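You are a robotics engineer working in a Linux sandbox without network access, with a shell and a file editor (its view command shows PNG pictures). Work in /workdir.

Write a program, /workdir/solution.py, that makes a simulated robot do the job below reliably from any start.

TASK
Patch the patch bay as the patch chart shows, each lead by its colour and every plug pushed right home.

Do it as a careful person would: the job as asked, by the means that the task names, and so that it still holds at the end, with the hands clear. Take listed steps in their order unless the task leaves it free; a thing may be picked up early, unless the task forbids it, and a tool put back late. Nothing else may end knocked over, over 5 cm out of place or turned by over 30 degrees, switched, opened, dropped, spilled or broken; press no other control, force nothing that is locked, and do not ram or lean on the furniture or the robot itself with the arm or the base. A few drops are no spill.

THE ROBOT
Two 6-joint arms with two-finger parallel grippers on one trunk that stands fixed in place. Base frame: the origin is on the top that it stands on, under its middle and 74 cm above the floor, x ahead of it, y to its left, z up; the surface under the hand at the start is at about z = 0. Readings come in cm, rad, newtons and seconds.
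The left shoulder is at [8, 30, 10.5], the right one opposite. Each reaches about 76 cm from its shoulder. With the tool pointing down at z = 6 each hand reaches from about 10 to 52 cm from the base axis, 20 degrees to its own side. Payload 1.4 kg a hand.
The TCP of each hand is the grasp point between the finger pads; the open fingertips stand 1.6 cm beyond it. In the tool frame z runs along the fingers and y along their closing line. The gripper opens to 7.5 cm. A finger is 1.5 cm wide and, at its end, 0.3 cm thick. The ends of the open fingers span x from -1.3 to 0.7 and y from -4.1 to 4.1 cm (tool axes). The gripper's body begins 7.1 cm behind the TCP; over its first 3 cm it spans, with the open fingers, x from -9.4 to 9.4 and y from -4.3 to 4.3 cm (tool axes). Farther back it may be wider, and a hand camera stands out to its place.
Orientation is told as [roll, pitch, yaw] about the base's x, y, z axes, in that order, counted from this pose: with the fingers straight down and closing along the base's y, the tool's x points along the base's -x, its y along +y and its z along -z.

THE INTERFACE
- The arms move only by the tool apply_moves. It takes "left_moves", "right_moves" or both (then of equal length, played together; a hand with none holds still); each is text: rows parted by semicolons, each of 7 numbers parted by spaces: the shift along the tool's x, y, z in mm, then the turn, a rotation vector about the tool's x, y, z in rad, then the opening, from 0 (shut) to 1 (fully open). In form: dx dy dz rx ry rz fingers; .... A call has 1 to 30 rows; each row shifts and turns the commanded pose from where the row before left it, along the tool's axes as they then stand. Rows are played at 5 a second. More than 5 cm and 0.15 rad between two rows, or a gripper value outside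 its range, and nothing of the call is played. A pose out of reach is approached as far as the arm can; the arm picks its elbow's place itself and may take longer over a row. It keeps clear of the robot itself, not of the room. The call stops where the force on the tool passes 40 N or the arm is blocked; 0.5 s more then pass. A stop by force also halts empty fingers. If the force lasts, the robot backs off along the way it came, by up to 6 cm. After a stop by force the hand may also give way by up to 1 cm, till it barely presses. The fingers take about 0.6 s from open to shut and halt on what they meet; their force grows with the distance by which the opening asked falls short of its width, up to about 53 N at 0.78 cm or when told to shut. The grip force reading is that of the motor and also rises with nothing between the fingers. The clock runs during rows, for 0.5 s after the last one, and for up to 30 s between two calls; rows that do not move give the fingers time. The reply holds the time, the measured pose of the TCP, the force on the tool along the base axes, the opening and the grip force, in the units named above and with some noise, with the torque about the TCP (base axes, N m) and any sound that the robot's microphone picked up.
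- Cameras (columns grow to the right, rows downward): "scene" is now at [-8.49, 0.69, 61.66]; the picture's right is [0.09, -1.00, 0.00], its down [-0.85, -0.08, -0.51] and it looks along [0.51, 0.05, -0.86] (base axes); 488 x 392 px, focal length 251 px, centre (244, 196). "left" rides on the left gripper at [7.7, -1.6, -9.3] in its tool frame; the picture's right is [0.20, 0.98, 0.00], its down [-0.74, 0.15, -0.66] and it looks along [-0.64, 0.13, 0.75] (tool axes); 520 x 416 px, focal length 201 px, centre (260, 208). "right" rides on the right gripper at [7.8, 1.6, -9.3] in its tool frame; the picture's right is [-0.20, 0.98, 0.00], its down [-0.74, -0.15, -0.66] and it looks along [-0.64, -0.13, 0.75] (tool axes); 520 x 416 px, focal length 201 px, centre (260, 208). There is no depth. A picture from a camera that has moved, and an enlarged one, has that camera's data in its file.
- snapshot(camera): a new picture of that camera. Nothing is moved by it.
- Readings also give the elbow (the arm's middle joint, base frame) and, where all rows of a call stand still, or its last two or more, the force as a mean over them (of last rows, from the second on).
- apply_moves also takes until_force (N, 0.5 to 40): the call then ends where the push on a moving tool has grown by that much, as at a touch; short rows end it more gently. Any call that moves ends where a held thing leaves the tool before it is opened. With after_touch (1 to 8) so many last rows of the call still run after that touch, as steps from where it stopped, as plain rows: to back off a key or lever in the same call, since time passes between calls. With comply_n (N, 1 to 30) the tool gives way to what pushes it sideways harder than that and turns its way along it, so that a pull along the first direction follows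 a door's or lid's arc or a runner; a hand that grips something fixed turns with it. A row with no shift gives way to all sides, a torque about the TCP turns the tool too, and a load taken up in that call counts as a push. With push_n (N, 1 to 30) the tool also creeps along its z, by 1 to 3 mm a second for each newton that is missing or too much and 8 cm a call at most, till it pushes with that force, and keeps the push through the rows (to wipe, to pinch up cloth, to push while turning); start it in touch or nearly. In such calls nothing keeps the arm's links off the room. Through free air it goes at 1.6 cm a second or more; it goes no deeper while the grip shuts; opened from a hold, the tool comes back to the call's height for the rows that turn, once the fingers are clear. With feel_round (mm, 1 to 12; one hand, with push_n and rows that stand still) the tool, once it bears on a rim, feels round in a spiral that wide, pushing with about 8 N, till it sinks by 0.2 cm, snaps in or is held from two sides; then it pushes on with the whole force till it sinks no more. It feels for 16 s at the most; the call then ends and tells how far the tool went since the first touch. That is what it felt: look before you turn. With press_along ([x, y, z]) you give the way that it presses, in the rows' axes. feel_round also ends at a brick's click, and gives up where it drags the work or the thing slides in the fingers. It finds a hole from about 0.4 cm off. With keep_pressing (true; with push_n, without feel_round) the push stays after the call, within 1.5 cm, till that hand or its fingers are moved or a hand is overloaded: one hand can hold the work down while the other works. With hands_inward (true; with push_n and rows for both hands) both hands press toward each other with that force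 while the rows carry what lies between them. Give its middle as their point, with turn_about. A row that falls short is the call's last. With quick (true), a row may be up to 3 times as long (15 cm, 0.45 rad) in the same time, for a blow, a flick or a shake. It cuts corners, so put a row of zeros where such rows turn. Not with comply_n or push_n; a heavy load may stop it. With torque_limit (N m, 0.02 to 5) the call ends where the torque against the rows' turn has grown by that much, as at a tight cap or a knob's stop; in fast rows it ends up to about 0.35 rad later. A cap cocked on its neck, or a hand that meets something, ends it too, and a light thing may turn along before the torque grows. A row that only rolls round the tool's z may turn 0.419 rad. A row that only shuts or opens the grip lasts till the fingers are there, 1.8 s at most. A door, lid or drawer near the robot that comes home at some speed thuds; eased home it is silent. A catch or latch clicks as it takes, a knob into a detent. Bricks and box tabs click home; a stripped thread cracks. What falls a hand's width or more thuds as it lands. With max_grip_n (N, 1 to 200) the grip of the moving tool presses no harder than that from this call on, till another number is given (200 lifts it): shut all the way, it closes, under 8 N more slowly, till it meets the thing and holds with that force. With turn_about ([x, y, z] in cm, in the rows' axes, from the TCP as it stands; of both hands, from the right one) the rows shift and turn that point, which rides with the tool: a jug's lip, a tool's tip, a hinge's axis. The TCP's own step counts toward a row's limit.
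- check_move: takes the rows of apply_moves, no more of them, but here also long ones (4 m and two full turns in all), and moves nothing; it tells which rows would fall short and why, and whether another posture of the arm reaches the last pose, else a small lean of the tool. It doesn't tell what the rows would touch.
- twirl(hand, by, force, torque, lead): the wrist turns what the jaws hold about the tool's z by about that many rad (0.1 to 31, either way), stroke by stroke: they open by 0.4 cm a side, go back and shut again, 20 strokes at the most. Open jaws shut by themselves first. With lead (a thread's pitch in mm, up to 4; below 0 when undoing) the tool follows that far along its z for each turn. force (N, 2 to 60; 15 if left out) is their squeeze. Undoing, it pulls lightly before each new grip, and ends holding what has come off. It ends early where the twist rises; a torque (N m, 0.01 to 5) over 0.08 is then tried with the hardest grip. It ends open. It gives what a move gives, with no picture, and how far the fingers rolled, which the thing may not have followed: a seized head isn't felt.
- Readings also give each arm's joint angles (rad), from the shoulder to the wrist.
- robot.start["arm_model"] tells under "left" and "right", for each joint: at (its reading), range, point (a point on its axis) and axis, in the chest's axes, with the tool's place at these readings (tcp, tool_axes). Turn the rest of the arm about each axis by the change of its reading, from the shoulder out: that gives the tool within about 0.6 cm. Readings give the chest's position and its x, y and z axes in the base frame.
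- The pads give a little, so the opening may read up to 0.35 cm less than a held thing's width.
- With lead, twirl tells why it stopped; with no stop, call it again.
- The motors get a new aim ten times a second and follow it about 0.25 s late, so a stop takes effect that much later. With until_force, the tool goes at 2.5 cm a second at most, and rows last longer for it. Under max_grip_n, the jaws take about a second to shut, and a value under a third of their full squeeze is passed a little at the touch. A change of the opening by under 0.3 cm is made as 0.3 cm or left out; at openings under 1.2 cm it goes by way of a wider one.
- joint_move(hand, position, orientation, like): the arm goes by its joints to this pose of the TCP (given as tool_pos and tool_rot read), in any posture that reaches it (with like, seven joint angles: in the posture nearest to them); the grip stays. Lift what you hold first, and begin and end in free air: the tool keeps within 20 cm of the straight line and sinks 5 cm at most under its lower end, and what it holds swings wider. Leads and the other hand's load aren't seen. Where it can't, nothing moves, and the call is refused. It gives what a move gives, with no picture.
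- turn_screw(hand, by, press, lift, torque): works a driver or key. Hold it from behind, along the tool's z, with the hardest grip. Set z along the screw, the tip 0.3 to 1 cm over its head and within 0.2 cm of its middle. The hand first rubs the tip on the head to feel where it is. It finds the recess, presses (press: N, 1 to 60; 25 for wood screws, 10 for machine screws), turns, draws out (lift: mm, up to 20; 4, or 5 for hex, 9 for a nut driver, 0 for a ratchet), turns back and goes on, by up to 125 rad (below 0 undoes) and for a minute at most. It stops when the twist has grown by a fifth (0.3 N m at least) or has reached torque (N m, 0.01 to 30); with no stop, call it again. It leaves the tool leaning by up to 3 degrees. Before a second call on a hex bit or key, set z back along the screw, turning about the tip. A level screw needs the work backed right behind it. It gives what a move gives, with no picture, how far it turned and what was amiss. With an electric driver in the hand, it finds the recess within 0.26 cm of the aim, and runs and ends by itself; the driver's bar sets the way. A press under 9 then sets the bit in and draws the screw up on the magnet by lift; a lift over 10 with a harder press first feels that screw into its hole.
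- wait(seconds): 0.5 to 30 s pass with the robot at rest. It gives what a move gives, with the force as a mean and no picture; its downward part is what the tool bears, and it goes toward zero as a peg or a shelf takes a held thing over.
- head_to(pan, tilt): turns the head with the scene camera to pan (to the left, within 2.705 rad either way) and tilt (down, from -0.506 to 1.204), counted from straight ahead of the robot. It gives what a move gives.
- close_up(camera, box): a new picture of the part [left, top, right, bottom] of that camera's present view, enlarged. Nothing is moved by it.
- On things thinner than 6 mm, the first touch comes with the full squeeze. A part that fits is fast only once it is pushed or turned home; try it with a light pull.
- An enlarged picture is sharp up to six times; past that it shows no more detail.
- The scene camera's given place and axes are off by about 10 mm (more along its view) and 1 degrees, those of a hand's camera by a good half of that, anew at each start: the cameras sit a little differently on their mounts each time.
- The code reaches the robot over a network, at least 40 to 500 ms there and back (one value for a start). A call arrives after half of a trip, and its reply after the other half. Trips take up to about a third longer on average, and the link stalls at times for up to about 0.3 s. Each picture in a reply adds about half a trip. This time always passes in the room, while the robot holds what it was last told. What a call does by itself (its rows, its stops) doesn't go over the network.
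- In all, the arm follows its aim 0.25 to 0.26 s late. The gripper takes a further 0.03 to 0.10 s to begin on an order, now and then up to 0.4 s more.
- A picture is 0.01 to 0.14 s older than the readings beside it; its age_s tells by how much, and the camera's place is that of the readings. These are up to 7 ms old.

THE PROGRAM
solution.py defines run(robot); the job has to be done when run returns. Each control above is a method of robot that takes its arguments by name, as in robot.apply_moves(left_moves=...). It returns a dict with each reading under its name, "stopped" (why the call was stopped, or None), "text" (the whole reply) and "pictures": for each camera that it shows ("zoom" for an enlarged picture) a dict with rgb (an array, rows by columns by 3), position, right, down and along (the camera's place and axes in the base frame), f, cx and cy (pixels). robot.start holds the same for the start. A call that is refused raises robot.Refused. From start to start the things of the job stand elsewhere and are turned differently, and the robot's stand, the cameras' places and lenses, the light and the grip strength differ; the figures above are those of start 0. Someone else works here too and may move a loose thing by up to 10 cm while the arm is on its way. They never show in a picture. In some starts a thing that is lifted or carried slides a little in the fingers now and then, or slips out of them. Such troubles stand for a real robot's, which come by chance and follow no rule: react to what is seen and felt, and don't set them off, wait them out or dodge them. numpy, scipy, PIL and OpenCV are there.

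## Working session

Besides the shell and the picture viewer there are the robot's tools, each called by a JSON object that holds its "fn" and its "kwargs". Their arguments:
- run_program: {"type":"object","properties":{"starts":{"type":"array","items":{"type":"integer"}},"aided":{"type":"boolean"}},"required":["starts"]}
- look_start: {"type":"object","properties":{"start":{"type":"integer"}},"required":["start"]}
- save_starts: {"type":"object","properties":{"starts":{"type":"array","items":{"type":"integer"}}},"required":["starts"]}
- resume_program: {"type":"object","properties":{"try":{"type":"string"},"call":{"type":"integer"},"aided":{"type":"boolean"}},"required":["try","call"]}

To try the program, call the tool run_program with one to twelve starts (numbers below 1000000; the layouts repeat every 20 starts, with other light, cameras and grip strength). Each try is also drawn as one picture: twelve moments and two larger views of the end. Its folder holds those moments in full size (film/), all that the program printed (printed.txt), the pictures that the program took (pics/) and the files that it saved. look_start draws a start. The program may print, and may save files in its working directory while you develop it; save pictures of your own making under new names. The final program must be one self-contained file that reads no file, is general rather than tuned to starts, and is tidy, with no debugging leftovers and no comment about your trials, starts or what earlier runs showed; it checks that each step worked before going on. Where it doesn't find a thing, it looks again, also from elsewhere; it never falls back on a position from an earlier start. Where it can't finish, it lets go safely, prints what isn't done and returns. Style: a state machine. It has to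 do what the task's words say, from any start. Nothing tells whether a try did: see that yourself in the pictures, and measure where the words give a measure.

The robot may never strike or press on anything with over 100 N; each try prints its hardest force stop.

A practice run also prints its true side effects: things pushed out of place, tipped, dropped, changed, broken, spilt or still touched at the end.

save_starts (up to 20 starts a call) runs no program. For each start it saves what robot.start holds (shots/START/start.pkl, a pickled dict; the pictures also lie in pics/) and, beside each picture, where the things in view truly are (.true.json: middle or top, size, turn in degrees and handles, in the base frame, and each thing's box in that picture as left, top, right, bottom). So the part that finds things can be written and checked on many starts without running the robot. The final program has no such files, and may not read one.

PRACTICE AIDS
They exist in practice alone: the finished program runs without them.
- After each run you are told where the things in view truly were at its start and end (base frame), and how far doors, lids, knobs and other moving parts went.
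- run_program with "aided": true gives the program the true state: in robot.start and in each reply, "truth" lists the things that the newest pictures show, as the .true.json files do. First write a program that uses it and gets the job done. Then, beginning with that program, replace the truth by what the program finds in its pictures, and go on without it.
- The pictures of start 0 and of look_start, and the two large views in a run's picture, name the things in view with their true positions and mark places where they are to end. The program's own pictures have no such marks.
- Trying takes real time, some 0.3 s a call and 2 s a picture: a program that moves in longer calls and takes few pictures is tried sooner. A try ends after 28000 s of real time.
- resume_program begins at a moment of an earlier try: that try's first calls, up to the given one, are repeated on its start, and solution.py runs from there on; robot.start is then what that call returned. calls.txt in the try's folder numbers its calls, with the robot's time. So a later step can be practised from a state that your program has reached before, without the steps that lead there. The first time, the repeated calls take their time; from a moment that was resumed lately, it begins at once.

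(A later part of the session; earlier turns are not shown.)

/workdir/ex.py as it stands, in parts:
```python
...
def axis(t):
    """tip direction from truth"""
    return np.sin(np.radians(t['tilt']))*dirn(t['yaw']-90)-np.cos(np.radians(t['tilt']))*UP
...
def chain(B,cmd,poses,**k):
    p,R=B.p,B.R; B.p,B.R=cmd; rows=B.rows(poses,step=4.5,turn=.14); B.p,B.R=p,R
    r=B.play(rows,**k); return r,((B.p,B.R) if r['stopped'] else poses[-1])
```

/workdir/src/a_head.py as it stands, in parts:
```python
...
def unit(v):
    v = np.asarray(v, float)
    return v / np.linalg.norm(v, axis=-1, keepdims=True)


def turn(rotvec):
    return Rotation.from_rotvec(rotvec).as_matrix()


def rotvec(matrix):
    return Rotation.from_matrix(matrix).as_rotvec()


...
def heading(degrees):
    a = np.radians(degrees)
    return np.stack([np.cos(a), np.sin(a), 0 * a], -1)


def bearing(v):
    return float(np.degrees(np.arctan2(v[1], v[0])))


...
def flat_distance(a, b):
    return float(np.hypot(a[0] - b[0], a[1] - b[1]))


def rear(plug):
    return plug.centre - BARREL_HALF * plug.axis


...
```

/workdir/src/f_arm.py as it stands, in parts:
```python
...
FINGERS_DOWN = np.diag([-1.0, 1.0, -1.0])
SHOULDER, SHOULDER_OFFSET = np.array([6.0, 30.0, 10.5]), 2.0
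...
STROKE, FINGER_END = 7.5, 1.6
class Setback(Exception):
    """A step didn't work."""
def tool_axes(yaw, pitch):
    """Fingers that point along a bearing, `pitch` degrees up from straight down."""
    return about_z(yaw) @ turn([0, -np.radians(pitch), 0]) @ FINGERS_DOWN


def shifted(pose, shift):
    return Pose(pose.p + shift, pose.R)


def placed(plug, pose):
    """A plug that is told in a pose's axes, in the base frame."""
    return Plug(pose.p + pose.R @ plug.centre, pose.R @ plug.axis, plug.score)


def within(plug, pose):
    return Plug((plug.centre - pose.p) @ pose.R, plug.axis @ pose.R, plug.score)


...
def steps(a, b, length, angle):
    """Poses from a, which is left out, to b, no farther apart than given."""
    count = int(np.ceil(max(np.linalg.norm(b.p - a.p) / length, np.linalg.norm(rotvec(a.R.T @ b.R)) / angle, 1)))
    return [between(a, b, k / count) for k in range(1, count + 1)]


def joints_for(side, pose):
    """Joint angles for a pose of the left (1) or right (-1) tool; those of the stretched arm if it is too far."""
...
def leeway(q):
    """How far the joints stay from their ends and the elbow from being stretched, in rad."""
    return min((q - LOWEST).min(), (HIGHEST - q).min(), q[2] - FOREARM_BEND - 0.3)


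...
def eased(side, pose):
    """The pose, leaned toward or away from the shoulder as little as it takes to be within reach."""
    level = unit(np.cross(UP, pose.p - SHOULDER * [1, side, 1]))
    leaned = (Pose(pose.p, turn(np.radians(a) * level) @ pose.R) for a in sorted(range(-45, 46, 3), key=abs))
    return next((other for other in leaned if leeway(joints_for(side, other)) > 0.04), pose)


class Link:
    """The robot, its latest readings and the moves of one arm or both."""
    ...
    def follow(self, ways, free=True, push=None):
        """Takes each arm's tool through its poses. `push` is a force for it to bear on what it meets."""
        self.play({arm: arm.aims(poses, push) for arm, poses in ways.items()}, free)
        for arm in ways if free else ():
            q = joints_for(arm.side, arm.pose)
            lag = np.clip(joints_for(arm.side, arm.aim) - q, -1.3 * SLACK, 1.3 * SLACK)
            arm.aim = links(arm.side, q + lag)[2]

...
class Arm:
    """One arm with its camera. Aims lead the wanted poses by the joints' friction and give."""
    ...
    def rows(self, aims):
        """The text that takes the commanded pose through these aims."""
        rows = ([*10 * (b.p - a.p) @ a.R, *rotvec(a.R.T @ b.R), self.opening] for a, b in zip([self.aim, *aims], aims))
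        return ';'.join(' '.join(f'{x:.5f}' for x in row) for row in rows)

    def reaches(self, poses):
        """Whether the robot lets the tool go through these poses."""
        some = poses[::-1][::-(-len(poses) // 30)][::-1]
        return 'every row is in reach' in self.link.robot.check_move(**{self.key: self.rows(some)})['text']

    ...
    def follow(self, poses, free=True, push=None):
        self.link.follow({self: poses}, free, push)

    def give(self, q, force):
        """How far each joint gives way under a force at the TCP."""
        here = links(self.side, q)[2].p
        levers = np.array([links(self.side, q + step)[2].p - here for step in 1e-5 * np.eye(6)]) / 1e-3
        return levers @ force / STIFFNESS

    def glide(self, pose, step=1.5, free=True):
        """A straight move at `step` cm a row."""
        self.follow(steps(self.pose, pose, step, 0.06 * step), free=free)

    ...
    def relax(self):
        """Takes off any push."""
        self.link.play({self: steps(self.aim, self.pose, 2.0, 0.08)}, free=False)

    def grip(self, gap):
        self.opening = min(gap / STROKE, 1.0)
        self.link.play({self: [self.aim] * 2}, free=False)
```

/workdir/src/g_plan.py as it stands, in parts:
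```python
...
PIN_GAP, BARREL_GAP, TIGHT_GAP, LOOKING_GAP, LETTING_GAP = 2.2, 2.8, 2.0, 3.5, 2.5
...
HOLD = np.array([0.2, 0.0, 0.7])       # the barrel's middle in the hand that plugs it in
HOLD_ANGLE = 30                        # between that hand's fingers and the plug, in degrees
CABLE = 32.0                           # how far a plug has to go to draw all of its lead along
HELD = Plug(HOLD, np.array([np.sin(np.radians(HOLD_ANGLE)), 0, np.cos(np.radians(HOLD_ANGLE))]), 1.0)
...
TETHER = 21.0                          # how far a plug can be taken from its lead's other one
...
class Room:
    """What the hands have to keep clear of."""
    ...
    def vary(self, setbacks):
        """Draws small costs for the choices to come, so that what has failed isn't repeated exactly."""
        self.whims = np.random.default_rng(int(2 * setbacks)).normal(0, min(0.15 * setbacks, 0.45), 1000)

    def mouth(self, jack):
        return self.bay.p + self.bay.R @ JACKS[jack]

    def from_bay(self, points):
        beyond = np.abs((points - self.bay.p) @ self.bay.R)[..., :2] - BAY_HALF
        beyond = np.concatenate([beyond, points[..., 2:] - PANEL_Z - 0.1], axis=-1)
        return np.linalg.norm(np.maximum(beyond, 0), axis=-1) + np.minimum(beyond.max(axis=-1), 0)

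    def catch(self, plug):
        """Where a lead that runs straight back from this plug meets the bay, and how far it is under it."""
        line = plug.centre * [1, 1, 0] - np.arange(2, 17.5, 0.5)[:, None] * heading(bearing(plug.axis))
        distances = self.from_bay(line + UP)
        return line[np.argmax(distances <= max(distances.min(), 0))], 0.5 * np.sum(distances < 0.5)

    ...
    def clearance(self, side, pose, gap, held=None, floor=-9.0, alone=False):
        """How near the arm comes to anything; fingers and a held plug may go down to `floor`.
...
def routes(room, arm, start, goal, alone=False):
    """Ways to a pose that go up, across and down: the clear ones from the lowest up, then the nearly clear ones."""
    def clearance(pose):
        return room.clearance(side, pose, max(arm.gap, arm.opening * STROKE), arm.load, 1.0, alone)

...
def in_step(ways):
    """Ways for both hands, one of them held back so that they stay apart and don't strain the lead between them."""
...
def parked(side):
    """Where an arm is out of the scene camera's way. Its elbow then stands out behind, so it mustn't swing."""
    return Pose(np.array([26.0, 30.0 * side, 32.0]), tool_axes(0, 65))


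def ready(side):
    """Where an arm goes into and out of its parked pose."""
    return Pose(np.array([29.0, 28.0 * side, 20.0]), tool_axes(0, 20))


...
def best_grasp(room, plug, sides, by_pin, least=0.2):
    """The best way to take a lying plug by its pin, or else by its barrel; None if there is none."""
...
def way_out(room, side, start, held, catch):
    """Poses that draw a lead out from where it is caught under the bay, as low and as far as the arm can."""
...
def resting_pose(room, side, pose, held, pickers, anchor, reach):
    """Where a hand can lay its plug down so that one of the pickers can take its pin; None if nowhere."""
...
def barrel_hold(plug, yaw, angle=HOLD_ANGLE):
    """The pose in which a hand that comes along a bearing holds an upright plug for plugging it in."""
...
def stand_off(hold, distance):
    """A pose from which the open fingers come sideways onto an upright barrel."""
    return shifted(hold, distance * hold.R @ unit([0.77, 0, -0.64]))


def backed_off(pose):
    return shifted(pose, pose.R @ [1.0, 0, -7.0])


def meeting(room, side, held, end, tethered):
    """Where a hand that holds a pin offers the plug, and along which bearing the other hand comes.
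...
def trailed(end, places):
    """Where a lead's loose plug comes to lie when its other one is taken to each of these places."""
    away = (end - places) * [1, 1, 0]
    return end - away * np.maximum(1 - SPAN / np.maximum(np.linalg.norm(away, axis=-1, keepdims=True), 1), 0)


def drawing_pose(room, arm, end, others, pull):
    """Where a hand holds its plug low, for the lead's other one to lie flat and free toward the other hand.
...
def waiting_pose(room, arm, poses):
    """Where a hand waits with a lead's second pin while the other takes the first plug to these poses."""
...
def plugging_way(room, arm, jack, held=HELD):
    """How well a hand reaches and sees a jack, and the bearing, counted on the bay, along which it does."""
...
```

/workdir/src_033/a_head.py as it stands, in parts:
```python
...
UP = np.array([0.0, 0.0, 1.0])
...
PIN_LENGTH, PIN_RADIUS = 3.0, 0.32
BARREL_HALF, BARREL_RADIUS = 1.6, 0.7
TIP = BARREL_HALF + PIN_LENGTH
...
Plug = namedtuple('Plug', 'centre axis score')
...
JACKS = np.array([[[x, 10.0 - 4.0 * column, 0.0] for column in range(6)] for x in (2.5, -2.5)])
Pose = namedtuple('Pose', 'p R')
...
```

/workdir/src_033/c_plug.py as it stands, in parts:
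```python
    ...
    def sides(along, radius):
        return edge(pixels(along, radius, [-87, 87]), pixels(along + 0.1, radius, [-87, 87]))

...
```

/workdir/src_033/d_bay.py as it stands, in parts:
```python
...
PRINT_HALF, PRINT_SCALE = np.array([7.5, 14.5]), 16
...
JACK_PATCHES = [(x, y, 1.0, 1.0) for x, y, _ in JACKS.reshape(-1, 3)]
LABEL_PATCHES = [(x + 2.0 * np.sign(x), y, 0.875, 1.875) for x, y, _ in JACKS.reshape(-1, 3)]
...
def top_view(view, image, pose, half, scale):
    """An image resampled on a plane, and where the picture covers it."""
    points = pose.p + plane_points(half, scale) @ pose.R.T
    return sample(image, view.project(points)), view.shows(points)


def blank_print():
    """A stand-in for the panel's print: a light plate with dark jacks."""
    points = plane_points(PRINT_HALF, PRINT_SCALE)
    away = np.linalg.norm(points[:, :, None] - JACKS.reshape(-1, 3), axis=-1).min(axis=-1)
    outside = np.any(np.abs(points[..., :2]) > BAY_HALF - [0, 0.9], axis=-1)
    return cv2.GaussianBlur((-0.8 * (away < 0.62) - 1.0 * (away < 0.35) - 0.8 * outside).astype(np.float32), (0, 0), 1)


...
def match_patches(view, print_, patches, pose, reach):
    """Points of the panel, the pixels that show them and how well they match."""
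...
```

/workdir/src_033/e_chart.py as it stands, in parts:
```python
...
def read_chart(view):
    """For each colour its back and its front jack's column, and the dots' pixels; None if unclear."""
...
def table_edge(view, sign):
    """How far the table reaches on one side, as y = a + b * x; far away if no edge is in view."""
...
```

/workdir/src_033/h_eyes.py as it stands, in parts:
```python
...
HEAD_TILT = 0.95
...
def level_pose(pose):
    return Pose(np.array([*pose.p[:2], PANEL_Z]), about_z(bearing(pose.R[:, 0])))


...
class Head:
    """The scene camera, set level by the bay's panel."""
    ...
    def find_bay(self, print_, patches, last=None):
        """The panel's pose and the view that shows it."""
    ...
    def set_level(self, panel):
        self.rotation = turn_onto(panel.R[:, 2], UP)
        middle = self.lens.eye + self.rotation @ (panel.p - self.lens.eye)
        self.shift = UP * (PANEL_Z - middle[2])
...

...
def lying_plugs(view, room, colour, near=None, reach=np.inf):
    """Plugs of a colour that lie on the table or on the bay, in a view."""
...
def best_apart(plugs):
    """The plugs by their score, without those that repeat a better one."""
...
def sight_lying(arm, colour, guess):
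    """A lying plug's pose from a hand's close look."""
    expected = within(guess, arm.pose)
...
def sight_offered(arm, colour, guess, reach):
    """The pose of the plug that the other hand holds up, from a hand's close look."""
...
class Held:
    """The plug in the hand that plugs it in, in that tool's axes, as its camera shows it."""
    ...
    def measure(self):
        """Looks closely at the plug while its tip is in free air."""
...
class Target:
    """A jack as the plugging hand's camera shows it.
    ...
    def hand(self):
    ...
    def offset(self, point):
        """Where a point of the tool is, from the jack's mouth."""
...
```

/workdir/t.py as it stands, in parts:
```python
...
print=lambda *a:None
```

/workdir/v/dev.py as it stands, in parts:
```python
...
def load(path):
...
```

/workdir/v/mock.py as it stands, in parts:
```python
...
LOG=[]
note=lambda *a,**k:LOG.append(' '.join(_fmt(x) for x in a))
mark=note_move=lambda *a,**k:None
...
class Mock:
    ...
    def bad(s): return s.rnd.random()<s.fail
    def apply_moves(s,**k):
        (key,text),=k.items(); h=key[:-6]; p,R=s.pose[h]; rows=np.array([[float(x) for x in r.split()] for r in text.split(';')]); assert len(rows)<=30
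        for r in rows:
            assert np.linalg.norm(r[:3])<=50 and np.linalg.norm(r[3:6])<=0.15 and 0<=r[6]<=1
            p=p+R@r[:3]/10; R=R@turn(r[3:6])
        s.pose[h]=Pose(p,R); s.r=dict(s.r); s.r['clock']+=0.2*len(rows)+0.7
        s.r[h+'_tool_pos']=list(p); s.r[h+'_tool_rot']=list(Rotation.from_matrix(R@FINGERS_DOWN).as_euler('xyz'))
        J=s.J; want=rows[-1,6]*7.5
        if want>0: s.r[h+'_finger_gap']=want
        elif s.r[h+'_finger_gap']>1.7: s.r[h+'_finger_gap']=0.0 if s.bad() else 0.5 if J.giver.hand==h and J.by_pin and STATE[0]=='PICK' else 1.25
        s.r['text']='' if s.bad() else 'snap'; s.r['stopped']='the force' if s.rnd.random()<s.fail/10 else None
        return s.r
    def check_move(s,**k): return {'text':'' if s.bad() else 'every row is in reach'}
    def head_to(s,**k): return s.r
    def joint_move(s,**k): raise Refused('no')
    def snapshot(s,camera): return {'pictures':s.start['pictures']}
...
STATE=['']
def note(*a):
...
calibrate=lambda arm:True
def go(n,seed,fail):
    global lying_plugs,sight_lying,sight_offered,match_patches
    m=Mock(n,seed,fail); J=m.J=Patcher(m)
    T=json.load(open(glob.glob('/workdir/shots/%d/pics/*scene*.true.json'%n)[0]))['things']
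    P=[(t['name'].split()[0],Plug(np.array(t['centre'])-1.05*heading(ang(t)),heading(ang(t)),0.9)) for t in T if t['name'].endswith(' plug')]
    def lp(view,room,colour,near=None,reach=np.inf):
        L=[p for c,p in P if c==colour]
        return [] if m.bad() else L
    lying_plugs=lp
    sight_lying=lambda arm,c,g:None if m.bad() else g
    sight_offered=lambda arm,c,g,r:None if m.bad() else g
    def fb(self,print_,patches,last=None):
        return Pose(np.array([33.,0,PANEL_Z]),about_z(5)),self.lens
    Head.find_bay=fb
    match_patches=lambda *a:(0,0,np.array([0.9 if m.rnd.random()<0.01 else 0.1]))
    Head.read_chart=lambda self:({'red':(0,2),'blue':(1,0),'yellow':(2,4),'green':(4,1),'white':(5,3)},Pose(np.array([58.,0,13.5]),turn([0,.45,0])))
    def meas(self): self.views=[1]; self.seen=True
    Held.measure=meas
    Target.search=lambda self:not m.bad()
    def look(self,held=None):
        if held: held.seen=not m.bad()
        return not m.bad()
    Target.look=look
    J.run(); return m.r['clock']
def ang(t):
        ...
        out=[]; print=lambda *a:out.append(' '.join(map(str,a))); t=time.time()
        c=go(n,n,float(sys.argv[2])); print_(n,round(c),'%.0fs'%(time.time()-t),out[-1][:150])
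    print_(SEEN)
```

```bash
cd /workdir && cat > src/k_job.py <<'EOF'
# ---------------------------------------------------------------- the job

PUSHES = (14, 18, 22, 24)              # newtons, one for each round of rocking
LOOKOUTS = ((40, 25, -75), (20, 14, -10), (26, 30, 0))      # x, y and bearing from which the left hand looks round
PIN_WIDTH, BARREL_WIDTH = (0.3, 0.8), (1.0, 1.55)           # what the fingers read when they hold these
TRIES = 14                             # setbacks that one lead may cost
STRIKES = 5                            # setbacks in a row before the hands lay their plugs down


class State(enum.Enum):
    SET_UP = enum.auto()
    SURVEY = enum.auto()
    SEARCH = enum.auto()
    APPROACH = enum.auto()
    PICK = enum.auto()
    FREE = enum.auto()
    SHIFT = enum.auto()
    OFFER = enum.auto()
    TAKE = enum.auto()
    DRAW = enum.auto()
    AIM = enum.auto()
    ENTER = enum.auto()
    PRESS = enum.auto()
    REGRIP = enum.auto()
    PULL = enum.auto()
    RELEASE = enum.auto()
    REVISIT = enum.auto()
    RECOVER = enum.auto()
    DONE = enum.auto()


class Patcher:
    """The state machine. Each state is a method that returns the next one."""

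    def __init__(self, robot):
        self.link = Link(robot)
        self.arms = {arm.side: arm for arm in (Arm(self.link, 'left'), Arm(self.link, 'right'))}
        self.giver, self.taker = self.arms.values()
        self.room = Room(self.arms)
        self.head = self.chart = self.print_ = None
        self.setbacks = Counter()      # by colour
        self.strikes = 0
        self.sides = {}                # the side from which a lead was last picked up, by colour
        self.catches = {}              # where a lead is caught under the bay, by colour
        self.fumbles = Counter()       # tries at the loose plug of a lead that is half patched, by colour
        self.proud = {}                # jacks whose plug isn't known to be home, and how often it was revisited
        self.pinched = set()           # jacks where something has kept a plug from going home
        # The lead in hand: its colour, the plug to pick and how, and where its other plug lies.
        self.colour = self.plug = self.by_pin = self.grasp = self.bias = self.end = self.pull_by = None
        # The plug being plugged in: its jack, the hand's bearing, and how deep it is in at least.
        self.jack = self.held = self.target = self.yaw = self.least = self.regripped = None

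    def run(self):
        state = State.SET_UP
        while state is not State.DONE:
            note('=====', state.name, self.colour, self.jack, self.link.readings['clock'])  #DBG
            try:
                state = getattr(self, state.name.lower())()
            except (Setback, self.link.robot.Refused) as trouble:
                print(f'{state.name}: {trouble}')
                note('SETBACK', state.name, trouble)  #DBG
                self.setbacks[self.colour] += 1
                self.strikes += 1
                self.room.vary(self.setbacks[self.colour])
                state = State.RECOVER
        self.report()

    def report(self):
        if self.chart is None:
            print('Not done: the bay and its chart were not made out, so nothing is patched.')
            return
        left = [f'{colour} in {("back", "front")[row]} jack {column + 1}'
                for colour in self.chart for row, column in self.open_jacks(colour)]
        left += [f'the plug in {("back", "front")[row]} jack {column + 1} pushed home' for row, column in self.proud]
        print('Not done: ' + ', '.join(left) if left else 'All leads are patched.')

    # -- what is known

    def open_jacks(self, colour):
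        return [jack for jack in enumerate(self.chart[colour]) if jack not in self.room.seated]

    def plugged_jack(self, colour):
        return next((jack for jack, other in self.room.seated.items() if other == colour), None)

    def tether(self, arm):
        """The rear of the present lead's other plug, if that is plugged in or in the other hand."""
        other, jack = self.arms[-arm.side], self.plugged_jack(self.colour)
        if other.load is not None:
            return rear(placed(other.load, other.pose))
        return None if jack is None else self.room.mouth(jack) + 2 * BARREL_HALF * UP

    def leash(self, arm):
        """The point that holds the present lead, and how far from it the hand may lay its plug."""
        if self.colour in self.catches:
            return self.catches[self.colour], flat_distance(self.catches[self.colour], arm.pose.p) - 1
        return (arm.pose.p, np.inf) if self.tether(arm) is None else (self.tether(arm), TETHER - 4)

    def pickers(self, colour):
        """The sides that may pick a lead up: those whose other hand reaches its jacks well."""
        merits = {side: min(plugging_way(self.room, self.arms[-side], jack)[0] for jack in self.open_jacks(colour))
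                  for side in self.arms}
        return [side for side in merits if merits[side] > max(merits.values()) - 2.5]

    def depth(self):
        """How deep the pin is in its jack, by the last look."""
        return max(self.target.depth(self.held.plug), self.least)

    def onward(self):
        """The state that follows from what the hands hold."""
        if self.taker.load is None:
            return State.SURVEY if self.giver.load is None else State.OFFER
        unheld = self.giver.load is None and self.plugged_jack(self.colour) is None
        return State.DRAW if unheld and self.setbacks[self.colour] < TRIES - 3 else State.AIM

    def check_grip(self, arm, width):
        if not width[0] < arm.gap < width[1]:
            arm.load = None
            raise Setback(f"the {arm.hand} hand hasn't got the {self.colour} plug: its fingers are {arm.gap} cm apart")

    # -- moving about

    def is_parked(self, arm):
        return np.linalg.norm(arm.pose.p - parked(arm.side).p) < 3

    def travel(self, arm, goal, then=()):
        """Takes a hand to a pose by the best way that the robot allows."""
        first = steps(arm.pose, ready(arm.side), 3.0, 0.13) if self.is_parked(arm) else []
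        ways = routes(self.room, arm, first[-1] if first else arm.pose, goal)
        best = next(ways)
        way = next((way for way in itertools.chain([best], ways) if arm.reaches(first + way)), best)
        arm.follow([*first, *way, *then])

    def carry(self, goal):
        """Takes the taker to a pose at the bay. The giver comes along if it holds the lead's other plug."""
        if self.giver.load is None:
            self.travel(self.taker, goal)
            return
        self.check_grip(self.giver, PIN_WIDTH)
        wait = waiting_pose(self.room, self.giver, [goal, self.target.pose(self.held.plug, self.yaw, -2.0)])
        note('wait', wait.p, wait.R[:, 2])  #DBG
        self.link.follow(in_step({arm: next(routes(self.room, arm, arm.pose, pose, alone=True))
                                  for arm, pose in ((self.giver, wait), (self.taker, goal))}))

    def park(self, arm):
        if not self.is_parked(arm):
            self.travel(arm, ready(arm.side), steps(ready(arm.side), parked(arm.side), 3.0, 0.13))

    def back_off(self, arm, shift):
        arm.glide(eased(arm.side, shifted(arm.pose, shift)), 2.0)

    def lay_down(self, arm):
        """Puts the hand's plug on the table where it can be picked up again."""
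        lay = resting_pose(self.room, arm.side, arm.pose, arm.load, self.pickers(self.colour), *self.leash(arm))
        if lay is None:
            raise Setback('there is no free place for the plug')
        self.travel(arm, shifted(lay, 2.5 * UP))
        arm.glide(lay, 1.0)
        arm.grip(BARREL_GAP)
        arm.load = None
        self.back_off(arm, 4 * UP)

    # -- finding out what to do next

    def set_up(self):
        """Clears the view, then reads the bay and the chart."""
        for arm in self.arms.values():
            self.park(arm)
            for lean in (-0.3, -0.3, None):
                if calibrate(arm) or lean is None:
                    break
                arm.glide(Pose(arm.pose.p, arm.pose.R @ turn([0, -lean, 0])))
        self.head = Head(self.link, HEAD_TILT - 0.08 * self.setbacks[None])
        panel, view = self.head.find_bay(blank_print(), JACK_PATCHES)
        self.print_ = top_view(view, view.grey, panel, PRINT_HALF, PRINT_SCALE)[0]
        self.room.bay = self.head.set_level(panel)
        self.room.edges = [table_edge(self.head.lens, side) for side in (1, -1)]
        self.chart, self.room.board = self.head.read_chart()
        print('Chart (back jack, front jack):', {colour: (a + 1, b + 1) for colour, (a, b) in self.chart.items()})
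        note('edges', self.room.edges, 'board', self.room.board.p, self.room.board.R[:, 0])  #DBG
        return State.SURVEY

    def survey(self):
        """Checks the bay, finds the loose plugs and chooses the next one."""
        self.colour, self.strikes = None, 0
        for arm in self.arms.values():
            self.park(arm)
        self.check_bay()
        wanted = [colour for colour in self.chart if self.open_jacks(colour) and self.setbacks[colour] < TRIES]
        for self.jack, visits in self.proud.items():
            if visits < (1 if wanted else 4):
                self.colour = self.room.seated[self.jack]
                self.set_giver(-max(self.arms, key=lambda side: plugging_way(self.room, self.arms[side], self.jack)[0]))
                return State.REVISIT
        if not wanted:
            return State.DONE
        self.room.vary(0)
        self.find_loose()
        self.find_catches()
        begun = [colour for colour in wanted if self.plugged_jack(colour) is not None]
        if self.choose(begun or wanted):
            return State.APPROACH
        self.colour = min(begun or wanted, key=lambda colour: self.setbacks[colour])
        if not begun:
            return State.SEARCH
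        # The loose plug is out of reach or sight: its lead is unplugged to draw it into the open.
        self.jack, self.fumbles[self.colour] = self.plugged_jack(self.colour), 0
        self.proud.pop(self.jack, None)
        self.set_giver(self.sides[self.colour])
        self.end = next((plug.centre for colour, plug in self.room.loose if colour == self.colour), self.room.mouth(self.jack))
        self.setbacks[self.colour] += 1
        return State.REVISIT

    def set_giver(self, side):
        self.giver, self.taker, self.pull_by = self.arms[side], self.arms[-side], -2.0

    def check_bay(self):
        """Finds the bay again, and takes a jack that shows empty off the list of those done."""
        panel, view = self.head.find_bay(self.print_, JACK_PATCHES + LABEL_PATCHES, self.room.bay)
        self.room.bay = level_pose(panel)
        mark(view, 'bay', panel=panel, whole=True)  #DBG
        for jack in list(self.room.seated):
            patch = (*JACKS[jack][:2], 1.0, 1.0)
            worths = match_patches(view, self.print_, [patch], panel, 0.25)[2]
            if worths.max(initial=0) > 0.85:
                print(f'The {self.room.seated.pop(jack)} plug has come out of its jack.')
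                note('NOTE came out', jack)  #DBG
                self.proud.pop(jack, None)

    def find_loose(self):
        """Lists the plugs that the head sees lying about."""
        views = [self.head.look(np.array([[x, y * side, 0] for x in (8, 50) for y in (-4, 50)])) for side in (1, -1)]
        self.room.loose = []
        for colour in filter(self.open_jacks, self.chart):
            plugs = best_apart([plug for view in views for plug in lying_plugs(view, self.room, colour)])
            self.room.loose += [(colour, plug) for plug in plugs if self.may_be(colour, plug)][:len(self.open_jacks(colour))]
        for view in views: mark(view, 'survey', [p for _, p in self.room.loose], whole=True)  #DBG
        note('loose', [(c[0], p.centre.round(1).tolist(), round(bearing(p.axis)), round(p.score, 2)) for c, p in self.room.loose])  #DBG

    def may_be(self, colour, plug):
        """Whether a plug that seems to lie there can be the loose one of its lead."""
        if colour == self.colour and self.taker.load is not None:
            return 9 < flat_distance(plug.centre, self.taker.pose.p) < CABLE + 2
        jack = self.plugged_jack(colour)
        return jack is None or flat_distance(plug.centre, self.room.mouth(jack)) < CABLE

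    def find_catches(self):
        """Notes which of the leads that lie as they were found run under the bay."""
        for colour in set(self.chart) - set(self.sides):
            found = [self.room.catch(plug) for other, plug in self.room.loose if other == colour]
            place, length = max(found, key=lambda catch: catch[1], default=(None, 0))
            self.catches.pop(colour, None)
            if length > 0:
                self.catches[colour] = place
        note('catches', self.catches)  #DBG

    def choose(self, wanted):
        """Settles on a loose plug and a hand for it: caught leads first, then near ones, by their inner plugs."""
        choices = []
        for colour in wanted:
            caught, begun, pickers = colour in self.catches, self.plugged_jack(colour) is not None, self.pickers(colour)
            plugs = [plug for other, plug in self.room.loose if other == colour and self.fumbles[colour] < 2]
            self.room.vary(self.setbacks[colour])
            for k, (plug, by_pin) in enumerate(itertools.product(plugs, {begun, not caught})):
                grasp = best_grasp(self.room, plug, pickers if by_pin else self.arms, by_pin)
                if grasp is None:
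                    continue
                end = next((other.centre for other in plugs if other is not plug), plug.centre)
                cost = grasp.cost + 0.7 * self.setbacks[colour] + 12 * max(0.6 - plug.score, 0) + 4 * self.room.whims[-1 - k]
                if caught:
                    cost += 0.3 * flat_distance(plug.centre, self.catches[colour]) - 12
                else:
                    cost += 5 * (not by_pin) + 2 * (grasp.side * (plug.centre - end)[1] > 0) - 3 * (colour in self.sides)
                    cost += 0.08 * abs(plug.centre + end)[1]
                choices.append((cost, colour, plug, by_pin, grasp.side, end))
        if choices:
            _, self.colour, self.plug, self.by_pin, side, self.end = min(choices, key=lambda choice: choice[0])
            self.set_giver(side)
            self.room.vary(self.setbacks[self.colour])
            self.fumbles[self.colour] += self.plugged_jack(self.colour) is not None
        return bool(choices)

    def search(self):
        """Looks for a plug with the hands' cameras, which also see behind the bay and under the leads."""
        for arm in self.arms.values():
            for x, y, yaw in LOOKOUTS:
                self.travel(arm, eased(arm.side, Pose(np.array([x, y * arm.side, 15.0]), tool_axes(yaw * arm.side, 0))))
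                view = arm.look().placed(arm.pose)
                self.room.loose = [(colour, plug) for colour, plug in self.room.loose if colour != self.colour]
                self.room.loose += [(self.colour, plug) for plug in lying_plugs(view, self.room, self.colour)[:2]]
                mark(view, 'search', [p for _, p in self.room.loose])  #DBG
                if self.choose([self.colour]):
                    self.park(self.taker)
                    return State.APPROACH
            self.park(arm)
        raise Setback(f'no {self.colour} plug is in view and within reach')

    # -- picking up

    def plan_grasp(self):
        """The grasp in the hand's own readings, which are off from the room by `bias`."""
        plug = self.plug._replace(centre=self.plug.centre - self.bias)
        for self.by_pin in (True, False) if self.by_pin and self.tether(self.giver) is None else (self.by_pin,):
            self.grasp = best_grasp(self.room, plug, [self.giver.side], self.by_pin, 0.0)
            if self.grasp is not None:
                note('grasp', self.by_pin, round(self.grasp.cost, 1), self.giver.hand, self.grasp.pose.p, self.grasp.pose.R[:, 2], self.grasp.gap, 'bias', self.bias)  #DBG
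                return shifted(self.grasp.pose, self.bias)
        raise Setback(f'the {self.colour} plug lies where the {self.giver.hand} hand cannot take it')

    def adopt_plug(self, seen):
        """Takes the hand's sight of the chosen plug for the last one; a small difference is put down to the readings."""
        bias = (self.bias + seen.centre - self.plug.centre) * [1, 1, 0]
        self.bias = bias if np.linalg.norm(bias) < 2.2 else np.zeros(3)
        self.room.loose = [(colour, plug) for colour, plug in self.room.loose if plug is not self.plug]
        self.plug = seen

    def approach(self):
        """Brings the hand over the plug, and follows the plug if it has been moved."""
        arm = self.giver
        arm.opening, self.bias = LOOKING_GAP / STROKE, np.zeros(3)
        for _ in range(3):
            pose = self.plan_grasp()
            hovers = [eased(arm.side, shifted(pose, pose.R @ [x, 0, z])) for x, z in ((-3.5, -7), (0, -7), (2, -7), (0, -11))]
            self.travel(arm, max(hovers, key=lambda hover: min(self.room.clearance(arm.side, hover, LOOKING_GAP), 1.5)))
            view, expected = arm.look().placed(arm.pose), self.plug
            found = [plug for plug in lying_plugs(view, self.room, self.colour, expected.centre, 13) if self.may_be(self.colour, plug)]
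            mark(view, 'hover', found, whole=True, colour=self.colour, guess=expected)  #DBG
            note('hover', [((p.centre - expected.centre).round(1).tolist(), round(bearing(p.axis)), round(p.score, 2)) for p in found])  #DBG
            if not any(flat_distance(plug.centre, expected.centre) < 3 for plug in found):
                found += filter(None, [sight_lying(arm, self.colour, expected)])
            if not found:
                break
            seen = max(found, key=lambda plug: plug.score - 0.1 * min(flat_distance(plug.centre, expected.centre), 4))
            stayed = flat_distance(seen.centre, expected.centre) < 3 and abs(seen.axis @ expected.axis) > 0.85
            self.adopt_plug(seen._replace(axis=np.sign(seen.axis @ expected.axis) * seen.axis) if stayed else seen)
            if stayed:
                return State.PICK
        raise Setback(f"the {self.colour} plug isn't where it was seen")

    def line_up(self):
        """Holds the hand just over the plug till a close look agrees with where it is; gives the grasp."""
        arm, pose = self.giver, self.plan_grasp()
        for _ in range(3):
            above = shifted(pose, -2.5 * pose.R[:, 2])
            if self.room.clearance(arm.side, shifted(above, -self.bias), LOOKING_GAP) < 0:
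                arm.opening = self.grasp.gap / STROKE
            if np.linalg.norm(rotvec(arm.pose.R.T @ pose.R)) > 0.6:
                self.travel(arm, eased(arm.side, shifted(above, 2 * UP)))
            arm.glide(above, 2.0)
            seen = sight_lying(arm, self.colour, self.plug)
            if seen is None:
                raise Setback(f"the {self.colour} plug isn't under the hand")
            self.adopt_plug(seen)
            pose = self.plan_grasp()
            if np.linalg.norm(pose.p - 2.5 * pose.R[:, 2] - arm.pose.p) < 1.8 and np.linalg.norm(rotvec(arm.pose.R.T @ pose.R)) < 0.3:
                break
        return pose

    def pinch(self, pose, inward):
        """Comes down to a grasp and shuts the fingers, `inward` cm farther from the plug's tip."""
        arm, ahead = self.giver, heading(bearing(self.plug.axis))
        arm.opening, goal = self.grasp.gap / STROKE, shifted(pose, -inward * ahead)
        near = shifted(goal, 1.8 * (UP if self.by_pin else -pose.R[:, 2]))
        arm.follow(steps(arm.pose, near, 0.6, 0.06) + steps(near, shifted(goal, -0.3 * UP), 0.6, 0.06), free=False)
        arm.grip(0)
        for _ in range(2):
            if self.by_pin and PIN_WIDTH[1] <= arm.gap < BARREL_WIDTH[1]:
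                # The fingers' slanted edges have met the barrel.
                arm.grip(self.grasp.gap)
                goal = shifted(goal, 0.55 * ahead)
                arm.follow([shifted(goal, 0.6 * UP), shifted(goal, 0.6 * UP), goal, shifted(goal, -0.3 * UP)], free=False)
                arm.grip(0)

    def pick(self):
        """Takes the plug by its pin, or by its barrel if it first has to be freed or laid elsewhere."""
        arm = self.giver
        for miss in range(2):
            if miss:
                arm.grip(LOOKING_GAP)
            pose = self.line_up()
            self.pinch(pose, self.by_pin * (0.5 * miss + 0.4 * (self.plug.axis[2] < -0.15)))
            if arm.gap > PIN_WIDTH[0]:
                break
        width = PIN_WIDTH if self.by_pin else BARREL_WIDTH
        self.check_grip(arm, width)
        arm.load, self.sides[self.colour] = within(self.plug, pose), arm.side
        self.back_off(arm, 2.2 * UP - 0.5 * pose.R[:, 2])
        self.check_grip(arm, width)
        if self.by_pin:
            self.strikes = 0
            return self.onward()
        return State.FREE if self.colour in self.catches else State.SHIFT

    def free(self):
        """Draws the lead out from under the bay. It is free once it follows the hand without holding it back."""
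        arm = self.giver
        path = way_out(self.room, arm.side, arm.pose, arm.load, self.catches[self.colour])
        arm.follow(path, free=False)
        held_back = np.linalg.norm(arm.pose.p - path[-1].p)
        note('free', self.catches[self.colour], path[0].p, path[-1].p, held_back)  #DBG
        arm.relax()
        self.check_grip(arm, BARREL_WIDTH)
        if held_back < 1.3:
            del self.catches[self.colour]
        return State.SHIFT

    def shift(self):
        """Lays the giver's plug where its pin can be taken."""
        self.lay_down(self.giver)
        self.setbacks[self.colour] += 0.5
        return State.SURVEY

    # -- handing over

    def offer(self):
        """Trails the lead to the front, from under any other, and stands its plug up between the hands."""
        arm, tether = self.giver, self.tether(self.giver)
        self.check_grip(arm, PIN_WIDTH)
        if not self.is_parked(self.taker):
            self.travel(self.taker, ready(self.taker.side))
        way = meeting(self.room, arm.side, arm.load, self.end if tether is None else tether, tether is not None)
        note('meeting', way.give.p, way.yaw)  #DBG
        x, y, z = arm.pose.p
        front = eased(arm.side, Pose(np.array([min(x, way.give.p[0]), np.clip(y, -20, 20), z]), arm.pose.R))
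        if (tether is None and flat_distance(front.p, arm.pose.p) > 3 and leeway(joints_for(arm.side, front)) > 0.04
                and self.room.clearance(arm.side, front, arm.gap, arm.load) > 1):
            self.travel(arm, front)
        self.travel(arm, way.give)
        self.check_grip(arm, PIN_WIDTH)
        if np.linalg.norm(arm.pose.p - way.give.p) > 2 and tether is None:
            self.catches[self.colour] = self.room.catch(self.plug)[0]
            return State.SHIFT
        self.yaw = way.yaw
        return State.TAKE

    def close_in(self, plug, yaw):
        """Shuts the taker's fingers round the offered barrel. Gives the plug in its axes, or None after backing off."""
        taker, planned = self.taker, barrel_hold(plug, yaw)
        self.travel(taker, stand_off(planned, 5))
        for look, distance in enumerate((2.2, 0, 0, 0, 0)):
            plug = sight_offered(taker, self.colour, plug, 1.0 if look else 2.2)
            if plug is None:
                break
            seen = within(plug, taker.pose)
            note('offer', *seen[:2])  #DBG
            if np.all(np.abs(seen.centre - HOLD) < np.array([0.35, 0.3, 0.3]) + 0.1 * max(look - 2, 0)):
                taker.grip(0)
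                if BARREL_WIDTH[0] < taker.gap < BARREL_WIDTH[1]:
                    return seen._replace(centre=seen.centre * [1, 0, 1], axis=unit(seen.axis * [1, 0, 1]))
                note('NOTE gap', taker.gap)  #DBG
                taker.grip(LOOKING_GAP)
                break
            x, _, z = within(plug, planned).axis
            hold = barrel_hold(plug, yaw, np.clip(np.degrees(np.arctan2(x, z)), HOLD_ANGLE - 5, HOLD_ANGLE + 6))
            taker.glide(stand_off(hold, distance), 1.0)
        taker.glide(stand_off(planned, 5), 1.5)
        return None

    def take(self):
        """The taker takes the plug by its barrel, and the giver makes room."""
        giver, taker = self.giver, self.taker
        taker.opening = LOOKING_GAP / STROKE
        for swing in (0, -15, 15):
            self.check_grip(giver, PIN_WIDTH)
            seen = self.close_in(placed(giver.load, giver.pose), self.yaw + swing * giver.side)
            if seen is not None:
                break
        else:
            raise Setback(f"the {taker.hand} hand doesn't get round the {self.colour} plug")
        giver.grip(LETTING_GAP)
        giver.load, taker.load, self.strikes = None, seen, 0
        self.held = Held(taker, self.colour, seen)
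        giver.glide(backed_off(giver.pose), 2.0)
        self.park(giver)
        self.held.measure()
        return self.onward()

    def draw(self):
        """Holds the lead's first plug low and stretches the lead, so that the giver can pick its second one."""
        arm = self.taker
        self.check_grip(arm, BARREL_WIDTH)
        others = [plug for colour, plug in self.room.loose if colour != self.colour]
        self.end = trailed(self.end, arm.pose.p)
        self.travel(arm, drawing_pose(self.room, arm, self.end, others, self.pull_by))
        self.end, self.pull_by = trailed(self.end, arm.pose.p), 5.0
        note('draw', arm.pose.p, 'end', self.end)  #DBG
        self.find_loose()
        found = [plug for colour, plug in self.room.loose if colour == self.colour]
        if not found:
            raise Setback(f"the {self.colour} lead's second plug isn't in view")
        self.plug = max(found, key=lambda plug: plug.score - 0.02 * flat_distance(plug.centre, self.end))
        self.end, self.by_pin = self.plug.centre, True
        return State.APPROACH

    # -- plugging in

    def find_jack(self):
        """Finds the panel from a little way off, then takes the hand over the jack."""
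        held, target, arm = self.held, self.target, self.taker
        for back in (7, 10, 4, 13):
            self.yaw = plugging_way(self.room, arm, self.jack, held.plug)[1]
            aside = -back * heading(self.yaw) @ target.panel.R.T
            self.carry(eased(arm.side, target.pose(held.plug, self.yaw, 4.5, aside)))
            if arm.load is not None:
                held.measure()
                arm.load = held.plug
            expected = target.mouth
            if not target.search():
                continue
            self.room.bay = level_pose(target.panel)
            if flat_distance(target.mouth, expected) < 4:
                self.carry(target.pose(held.plug, self.yaw, 2.6))
                return
        raise Setback("the hand's camera doesn't find the panel")

    def aim(self):
        """Brings the plug's tip square over a jack: first the one on the taker's side, which twists the lead less."""
        self.jack = max(self.open_jacks(self.colour), key=lambda jack: self.taker.side * JACKS[jack][1])
        self.target = Target(self.taker, self.room, self.print_, self.jack)
        self.find_jack()
        self.held.measure()
        if not self.held.views:
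            raise Setback(f"the {self.colour} plug isn't to be seen in the fingers")
        return State.ENTER

    def come_down(self):
        """Lowers the tip to just over the jack, setting it right on the way."""
        held, target, arm = self.held, self.target, self.taker
        for _ in range(5):
            if not target.look(held):
                self.find_jack()
                continue
            off = target.offset(held.tip)
            if not held.views:
                arm.glide(target.pose(held.plug, self.yaw, 2.0), 1.0)
                held.measure()
            elif np.linalg.norm(off[:2]) < 0.22 and off[2] < 1.1:
                return
            arm.follow(steps(arm.pose, target.pose(held.plug, self.yaw, 1.4), 0.8, 0.05)
                       + [target.pose(held.plug, self.yaw, height) for height in (1.0, 0.7)])

    def enter(self):
        """Sets the tip into the jack's mouth. After a miss it aims the other way, or sweeps any cable off the jack."""
        held, target, arm = self.held, self.target, self.taker
        self.link.snapped, self.least, self.regripped, aside = False, 0.0, False, np.zeros(3)
        for attempt in range(6):
            self.come_down()
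            way = [(0.45, 0.0), (0.3, 0.0)]
            if attempt % 3 == 2 or self.jack in self.pinched:
                side = 1.8 * heading(bearing(target.panel.R[:, 0]) + 45 + 90 * (attempt + int(self.setbacks[self.colour])))
                way = [(0.9, side), (0.3, side), *((0.1, k * side) for k in np.linspace(1, -1, 8)), (0.5, -0.4 * side), *way]
            way += [(height, 0.0) for height in (0, -0.3, -0.7, -1.1)]
            arm.follow([target.pose(held.plug, self.yaw, height, aside + shift) for height, shift in way], free=False)
            target.look(held)
            if self.depth() > 0.5 and np.linalg.norm(target.offset(held.root)[:2]) < 0.8:
                self.room.seated[self.jack], self.proud[self.jack], arm.load = self.colour, 0, None
                return State.PRESS
            aside = (aside - 0.6 * target.offset(held.tip)) * [1, 1, 0] + 0.04 * attempt * heading(137 * attempt)
            aside *= 0.33 / max(np.linalg.norm(aside), 0.33)
            self.back_off(arm, 2.5 * UP)
            held.measure()
        raise Setback(f"the {self.colour} plug doesn't find its jack")

    def looks_home(self):
        return self.target.look(self.held) and self.held.seen and -0.07 < self.depth() - PIN_LENGTH < 0.15

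    def press(self):
        """Rocks the plug about the jack's mouth under a growing push till it is home."""
        held, target, arm = self.held, self.target, self.taker
        tip = held.tip
        for push in PUSHES[:None if self.regripped else -1]:
            upright = target.pose(held.plug, self.yaw, -min(self.depth() + 1.2, PIN_LENGTH + 0.2))
            rocks = [np.radians(4) * heading(45 * k) for k in range(9)]
            path = [Pose(target.mouth + turn(w) @ (upright.p - target.mouth), turn(w) @ upright.R)
                    for w in (np.zeros(3), *rocks, np.zeros(3))]
            arm.follow(path, free=False, push=-push * UP)
            home = self.looks_home()
            # The hand has sunk as far as the plug, but for what the plug may have slid in the fingers.
            self.least = max(self.least, -target.offset(tip)[2] - 0.9)
            note('press', push, 'snap' * self.link.snapped, round(self.least, 2), round(self.depth(), 2))  #DBG
            if self.link.snapped or home and push > 20:
                return State.RELEASE
            if push > PUSHES[0] and self.depth() < 1.4:
                return State.PULL
            if arm.gap < BARREL_WIDTH[0] or (held.tip - tip) @ held.plug.axis < -0.7:
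                break
        return State.PULL if self.regripped else State.REGRIP

    def regrip(self):
        """Takes a new hold on the plug that stands in its jack, as it may have slid in the fingers."""
        held, target, arm = self.held, self.target, self.taker
        self.regripped = True
        arm.relax()
        arm.grip(LETTING_GAP)
        target.look(held)
        depth = np.clip(self.depth(), 0.8, PIN_LENGTH)
        arm.glide(target.pose(HELD, self.yaw, 0.2 - depth), 0.6)
        arm.grip(0)
        if arm.gap < 0.2:
            self.unseat()
        self.check_grip(arm, BARREL_WIDTH)
        held.plug, held.views = within(Plug(target.mouth + (TIP - depth) * UP, -UP, 1.0), target.hand), []
        target.look(held)
        return State.PRESS if self.jack in self.proud else State.PULL

    def unseat(self):
        del self.room.seated[self.jack]
        self.proud.pop(self.jack, None)

    def pull(self):
        """Draws the plug out of its jack: it doesn't go home, or its lead has to be laid anew."""
        held, target, arm = self.held, self.target, self.taker
        stuck, out = self.jack in self.proud, target.pose(held.plug, self.yaw, 3.0)
        arm.relax()
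        arm.follow(steps(arm.pose, out, 0.7, 0.05), free=False)
        arm.relax()
        self.proud.setdefault(self.jack, 0)
        self.check_grip(arm, BARREL_WIDTH)
        if arm.pose.p[2] < out.p[2] - 2.5:
            raise Setback(f"the {self.colour} plug doesn't come out")
        self.unseat()
        arm.load = held.plug
        if stuck:
            self.pinched.add(self.jack)
            raise Setback(f"the {self.colour} plug doesn't go home")
        return self.onward()

    def release(self):
        """Lets go of the plug and makes sure that it stands home."""
        arm = self.taker
        arm.relax()
        arm.grip(LETTING_GAP)
        if not self.link.snapped and not self.looks_home():
            if self.regripped:
                raise Setback(f"the {self.colour} plug doesn't stay home")
            return State.REGRIP
        note('released', round(self.depth(), 2))  #DBG
        del self.proud[self.jack]
        self.strikes = 0
        self.back_off(arm, arm.pose.R @ [0, 0, -3.0] + 4 * UP)
        return self.onward()

    def revisit(self):
        """Comes down with open fingers round a plug that stands in its jack."""
        arm = self.taker
        arm.opening, self.link.snapped, self.least = LETTING_GAP / STROKE, False, PIN_LENGTH
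        if self.jack in self.proud:
            self.proud[self.jack] += 1
            self.least = 1.5
        self.held, self.target = Held(arm, self.colour, HELD), Target(arm, self.room, self.print_, self.jack)
        self.find_jack()
        if not self.target.look():
            raise Setback("the hand's camera has lost the panel")
        arm.glide(self.target.pose(HELD, self.yaw, -2.0), 0.8)
        return State.REGRIP

    # -- after a setback

    def recover(self):
        """Goes on with the plugs that are still held. After too many setbacks they are laid on the table."""
        go_on = self.strikes < STRIKES and self.setbacks[self.colour] < TRIES
        widths = {self.giver: PIN_WIDTH, self.taker: BARREL_WIDTH}
        for arm in sorted(widths, key=lambda arm: arm.load is not None):
            self.attempt(arm.relax)
            if arm.load is not None and arm.gap > PIN_WIDTH[0]:
                if self.room.from_bay(placed(arm.load, arm.pose).centre) < TIP + 1:
                    self.attempt(self.back_off, arm, 4.5 * UP)
                if go_on and widths[arm][0] < arm.gap < widths[arm][1]:
                    continue
                self.attempt(self.lay_down, arm)
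            arm.load = None
            self.retire(arm)
        if self.setbacks[None] >= STRIKES:
            return State.DONE
        return State.SET_UP if self.chart is None else self.onward()

    def retire(self, arm):
        """Opens a hand and parks it, in whatever way works."""
        if self.is_parked(arm):
            return
        self.attempt(arm.grip, LETTING_GAP)
        outward = heading(bearing(arm.pose.p - SHOULDER * [1, arm.side, 1]))
        if not self.attempt(self.back_off, arm, arm.pose.R @ [0.5, 0, -5.0]):
            self.attempt(self.back_off, arm, 5 * outward + 2 * UP)
        if not self.attempt(self.park, arm):
            self.attempt(arm.swing_to, parked(arm.side))

    def attempt(self, action, *arguments):
        """Tells whether an action worked."""
        try:
            action(*arguments)
        except (Setback, self.link.robot.Refused) as trouble:
            print(f'RECOVER: {trouble}')
            note('NOTE recover', action.__name__, str(trouble)[:50])  #DBG
            return False
        return True


def run(robot):
    Patcher(robot).run()
EOF
python3 - <<'EOF'
p='/workdir/v/mock.py'; s=open(p).read()
a=s.index("    def apply_moves"); b=s.index("    def check_move")
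s=s[:a]+'''    def apply_moves(s,**k):
        s.r=dict(s.r); n={len(t.split(';')) for t in k.values()}; assert len(n)==1; s.r['clock']+=0.2*n.pop()+0.7
        for key,text in k.items():
            h=key[:-6]; p,R=s.pose[h]; rows=np.array([[float(x) for x in r.split()] for r in text.split(';')]); assert len(rows)<=30
            for r in rows:
                assert np.linalg.norm(r[:3])<=50 and np.linalg.norm(r[3:6])<=0.15 and 0<=r[6]<=1
                p=p+R@r[:3]/10; R=R@turn(r[3:6])
            s.pose[h]=Pose(p,R)
            s.r[h+'_tool_pos']=list(p); s.r[h+'_tool_rot']=list(Rotation.from_matrix(R@FINGERS_DOWN).as_euler('xyz'))
            J=s.J; want=rows[-1,6]*7.5
            if want>0: s.r[h+'_finger_gap']=want
            elif s.r[h+'_finger_gap']>1.7: s.r[h+'_finger_gap']=0.0 if s.bad() else 0.5 if J.giver.hand==h and J.by_pin and STATE[0]=='PICK' else 1.25
        s.r['text']='' if s.bad() or s.bad() or s.bad() else 'snap' if STATE[0]=='PRESS' else ''; s.r['stopped']='the force' if s.rnd.random()<s.fail/10 else None
        return s.r
'''+s[b:]
s=s.replace("        L=[p for c,p in P if c==colour]\n","""        L=[p for c,p in P if c==colour]
        if colour==J.colour and J.taker.load is not None: L=[Plug(J.end*[1,1,0]+0.7*UP,unit((J.end-J.taker.pose.p)*[1,1,0]),0.9)]
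""")
s=s.replace("    J.run(); return","    J.run(); open('/tmp/mock%d.log'%n,'w').write('\\n'.join(LOG)); LOG.clear(); return")
s=s.replace("out[-1][:150])","out[-1][:150], Counter(o[:60] for o in out[1:-1]).most_common(4))")
open(p,'w').write(s)
EOF
timeout 550 python3 v/mock.py "[1,6]" 0.0
```

```text
1 551 8s All leads are patched. []
6 582 9s All leads are patched. []
Counter({'APPROACH': 21, 'PICK': 21, 'OFFER': 20, 'TAKE': 20, 'AIM': 20, 'ENTER': 20, 'PRESS': 20, 'RELEASE': 20, 'SURVEY': 13, 'DRAW': 10, 'SET_UP': 2, 'FREE': 1, 'SHIFT': 1})
```

```bash
cd /workdir && python3 - <<'EOF'
import json,glob
T=json.load(open(glob.glob('/workdir/shots/1/pics/*scene*.true.json')[0]))['things']
for t in T: print(t['name'],t.get('centre'),t.get('yaw'))
EOF
grep -E "wait|draw|meeting|=====" /tmp/mock1.log | head -70
```

```text
red lead [49.3, 16.9, 0.3] None
red plug [38.4, 20.9, 0.7] -99.0
red plug [37.7, 16.5, 0.7] -99.0
blue lead [35.7, 20.7, 0.3] None
blue plug [24.4, 23.4, 0.7] -92.0
blue plug [24.3, 19.0, 0.7] -92.0
yellow lead [44.9, -23.4, 0.3] None
yellow plug [34.0, -21.5, 0.7] -69.0
yellow plug [35.5, -25.6, 0.7] -69.0
green lead [39.1, -36.0, 0.3] None
green plug [28.8, -30.7, 0.7] -106.0
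green plug [27.6, -34.9, 0.7] -106.0
white lead [51.6, 33.1, 0.3] None
white plug [40.1, 34.3, 0.7] -85.0
white plug [40.5, 29.9, 0.7] -85.0
tailpiece [43.1, -44.0, 0.7] -90.0
===== SET_UP None None 0.00
===== SURVEY None None 7.40
===== APPROACH blue None 7.40
===== PICK blue None 10.90
===== OFFER blue None 16.90
meeting [22.  0. 12.] 85
===== TAKE blue None 21.80
===== DRAW blue None 39.30
draw [20.74 -0.14  7.43] end [25.23 21.79  0.7 ]
===== APPROACH blue None 43.20
===== PICK blue None 48.90
===== AIM blue None 54.90
wait [22.97 26.98 12.  ] [ 0.21 -0.37 -0.91]
wait [22.94 26.9  12.47] [ 0.23 -0.37 -0.9 ]
===== ENTER blue (0 1) 58.90
===== PRESS blue (0 1) 62.70
===== RELEASE blue (0 1) 66.00
===== OFFER blue (0 1) 69.70
meeting [22.  0. 12.] 85
===== TAKE blue (0 1) 76.70
===== AIM blue (0 1) 92.80
===== ENTER blue (1 0) 97.60
===== PRESS blue (1 0) 101.40
===== RELEASE blue (1 0) 104.70
===== SURVEY blue (1 0) 108.40
===== APPROACH yellow (1 0) 113.10
===== PICK yellow (1 0) 116.40
===== OFFER yellow (1 0) 122.40
meeting [22. -6. 12.] -85
===== TAKE yellow (1 0) 129.40
===== DRAW yellow (1 0) 146.90
draw [19.29 -7.6   7.61] end [ 35.5 -23.8   0.7]
===== APPROACH yellow (1 0) 150.80
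===== PICK yellow (1 0) 158.40
===== AIM yellow (1 0) 164.20
wait [ 23.32 -18.57  12.  ] [ 0.21  0.37 -0.91]
wait [ 22.79 -18.58  11.91] [ 0.2   0.37 -0.91]
===== ENTER yellow (0 2) 169.40
===== PRESS yellow (0 2) 173.20
===== RELEASE yellow (0 2) 176.50
===== OFFER yellow (0 2) 180.20
meeting [20.  0. 12.] -85
===== TAKE yellow (0 2) 185.60
===== AIM yellow (0 2) 201.50
===== ENTER yellow (1 4) 206.50
===== PRESS yellow (1 4) 210.30
===== RELEASE yellow (1 4) 213.60
===== SURVEY yellow (1 4) 217.30
===== APPROACH red (1 4) 221.80
===== PICK red (1 4) 225.30
===== OFFER red (1 4) 231.30
meeting [22.   3.  13.5] 85
===== TAKE red (1 4) 238.50
===== DRAW red (1 4) 256.00
draw [20.82  3.11  7.65] end [37.83 18.92  0.7 ]
===== APPROACH red (1 4) 259.90
===== PICK red (1 4) 266.60
===== AIM red (1 4) 272.60
wait [19.34 20.83 15.  ] [ 0.21 -0.37 -0.91]
wait [19.12 20.68 15.45] [ 0.22 -0.38 -0.9 ]
===== ENTER red (1 2) 277.80
===== PRESS red (1 2) 281.60
===== RELEASE red (1 2) 284.90
===== OFFER red (1 2) 288.60
meeting [16.  0. 12.] 85
===== TAKE red (1 2) 294.60
===== AIM red (1 2) 311.60
===== ENTER red (0 0) 315.80
===== PRESS red (0 0) 319.60
===== RELEASE red (0 0) 322.90
```

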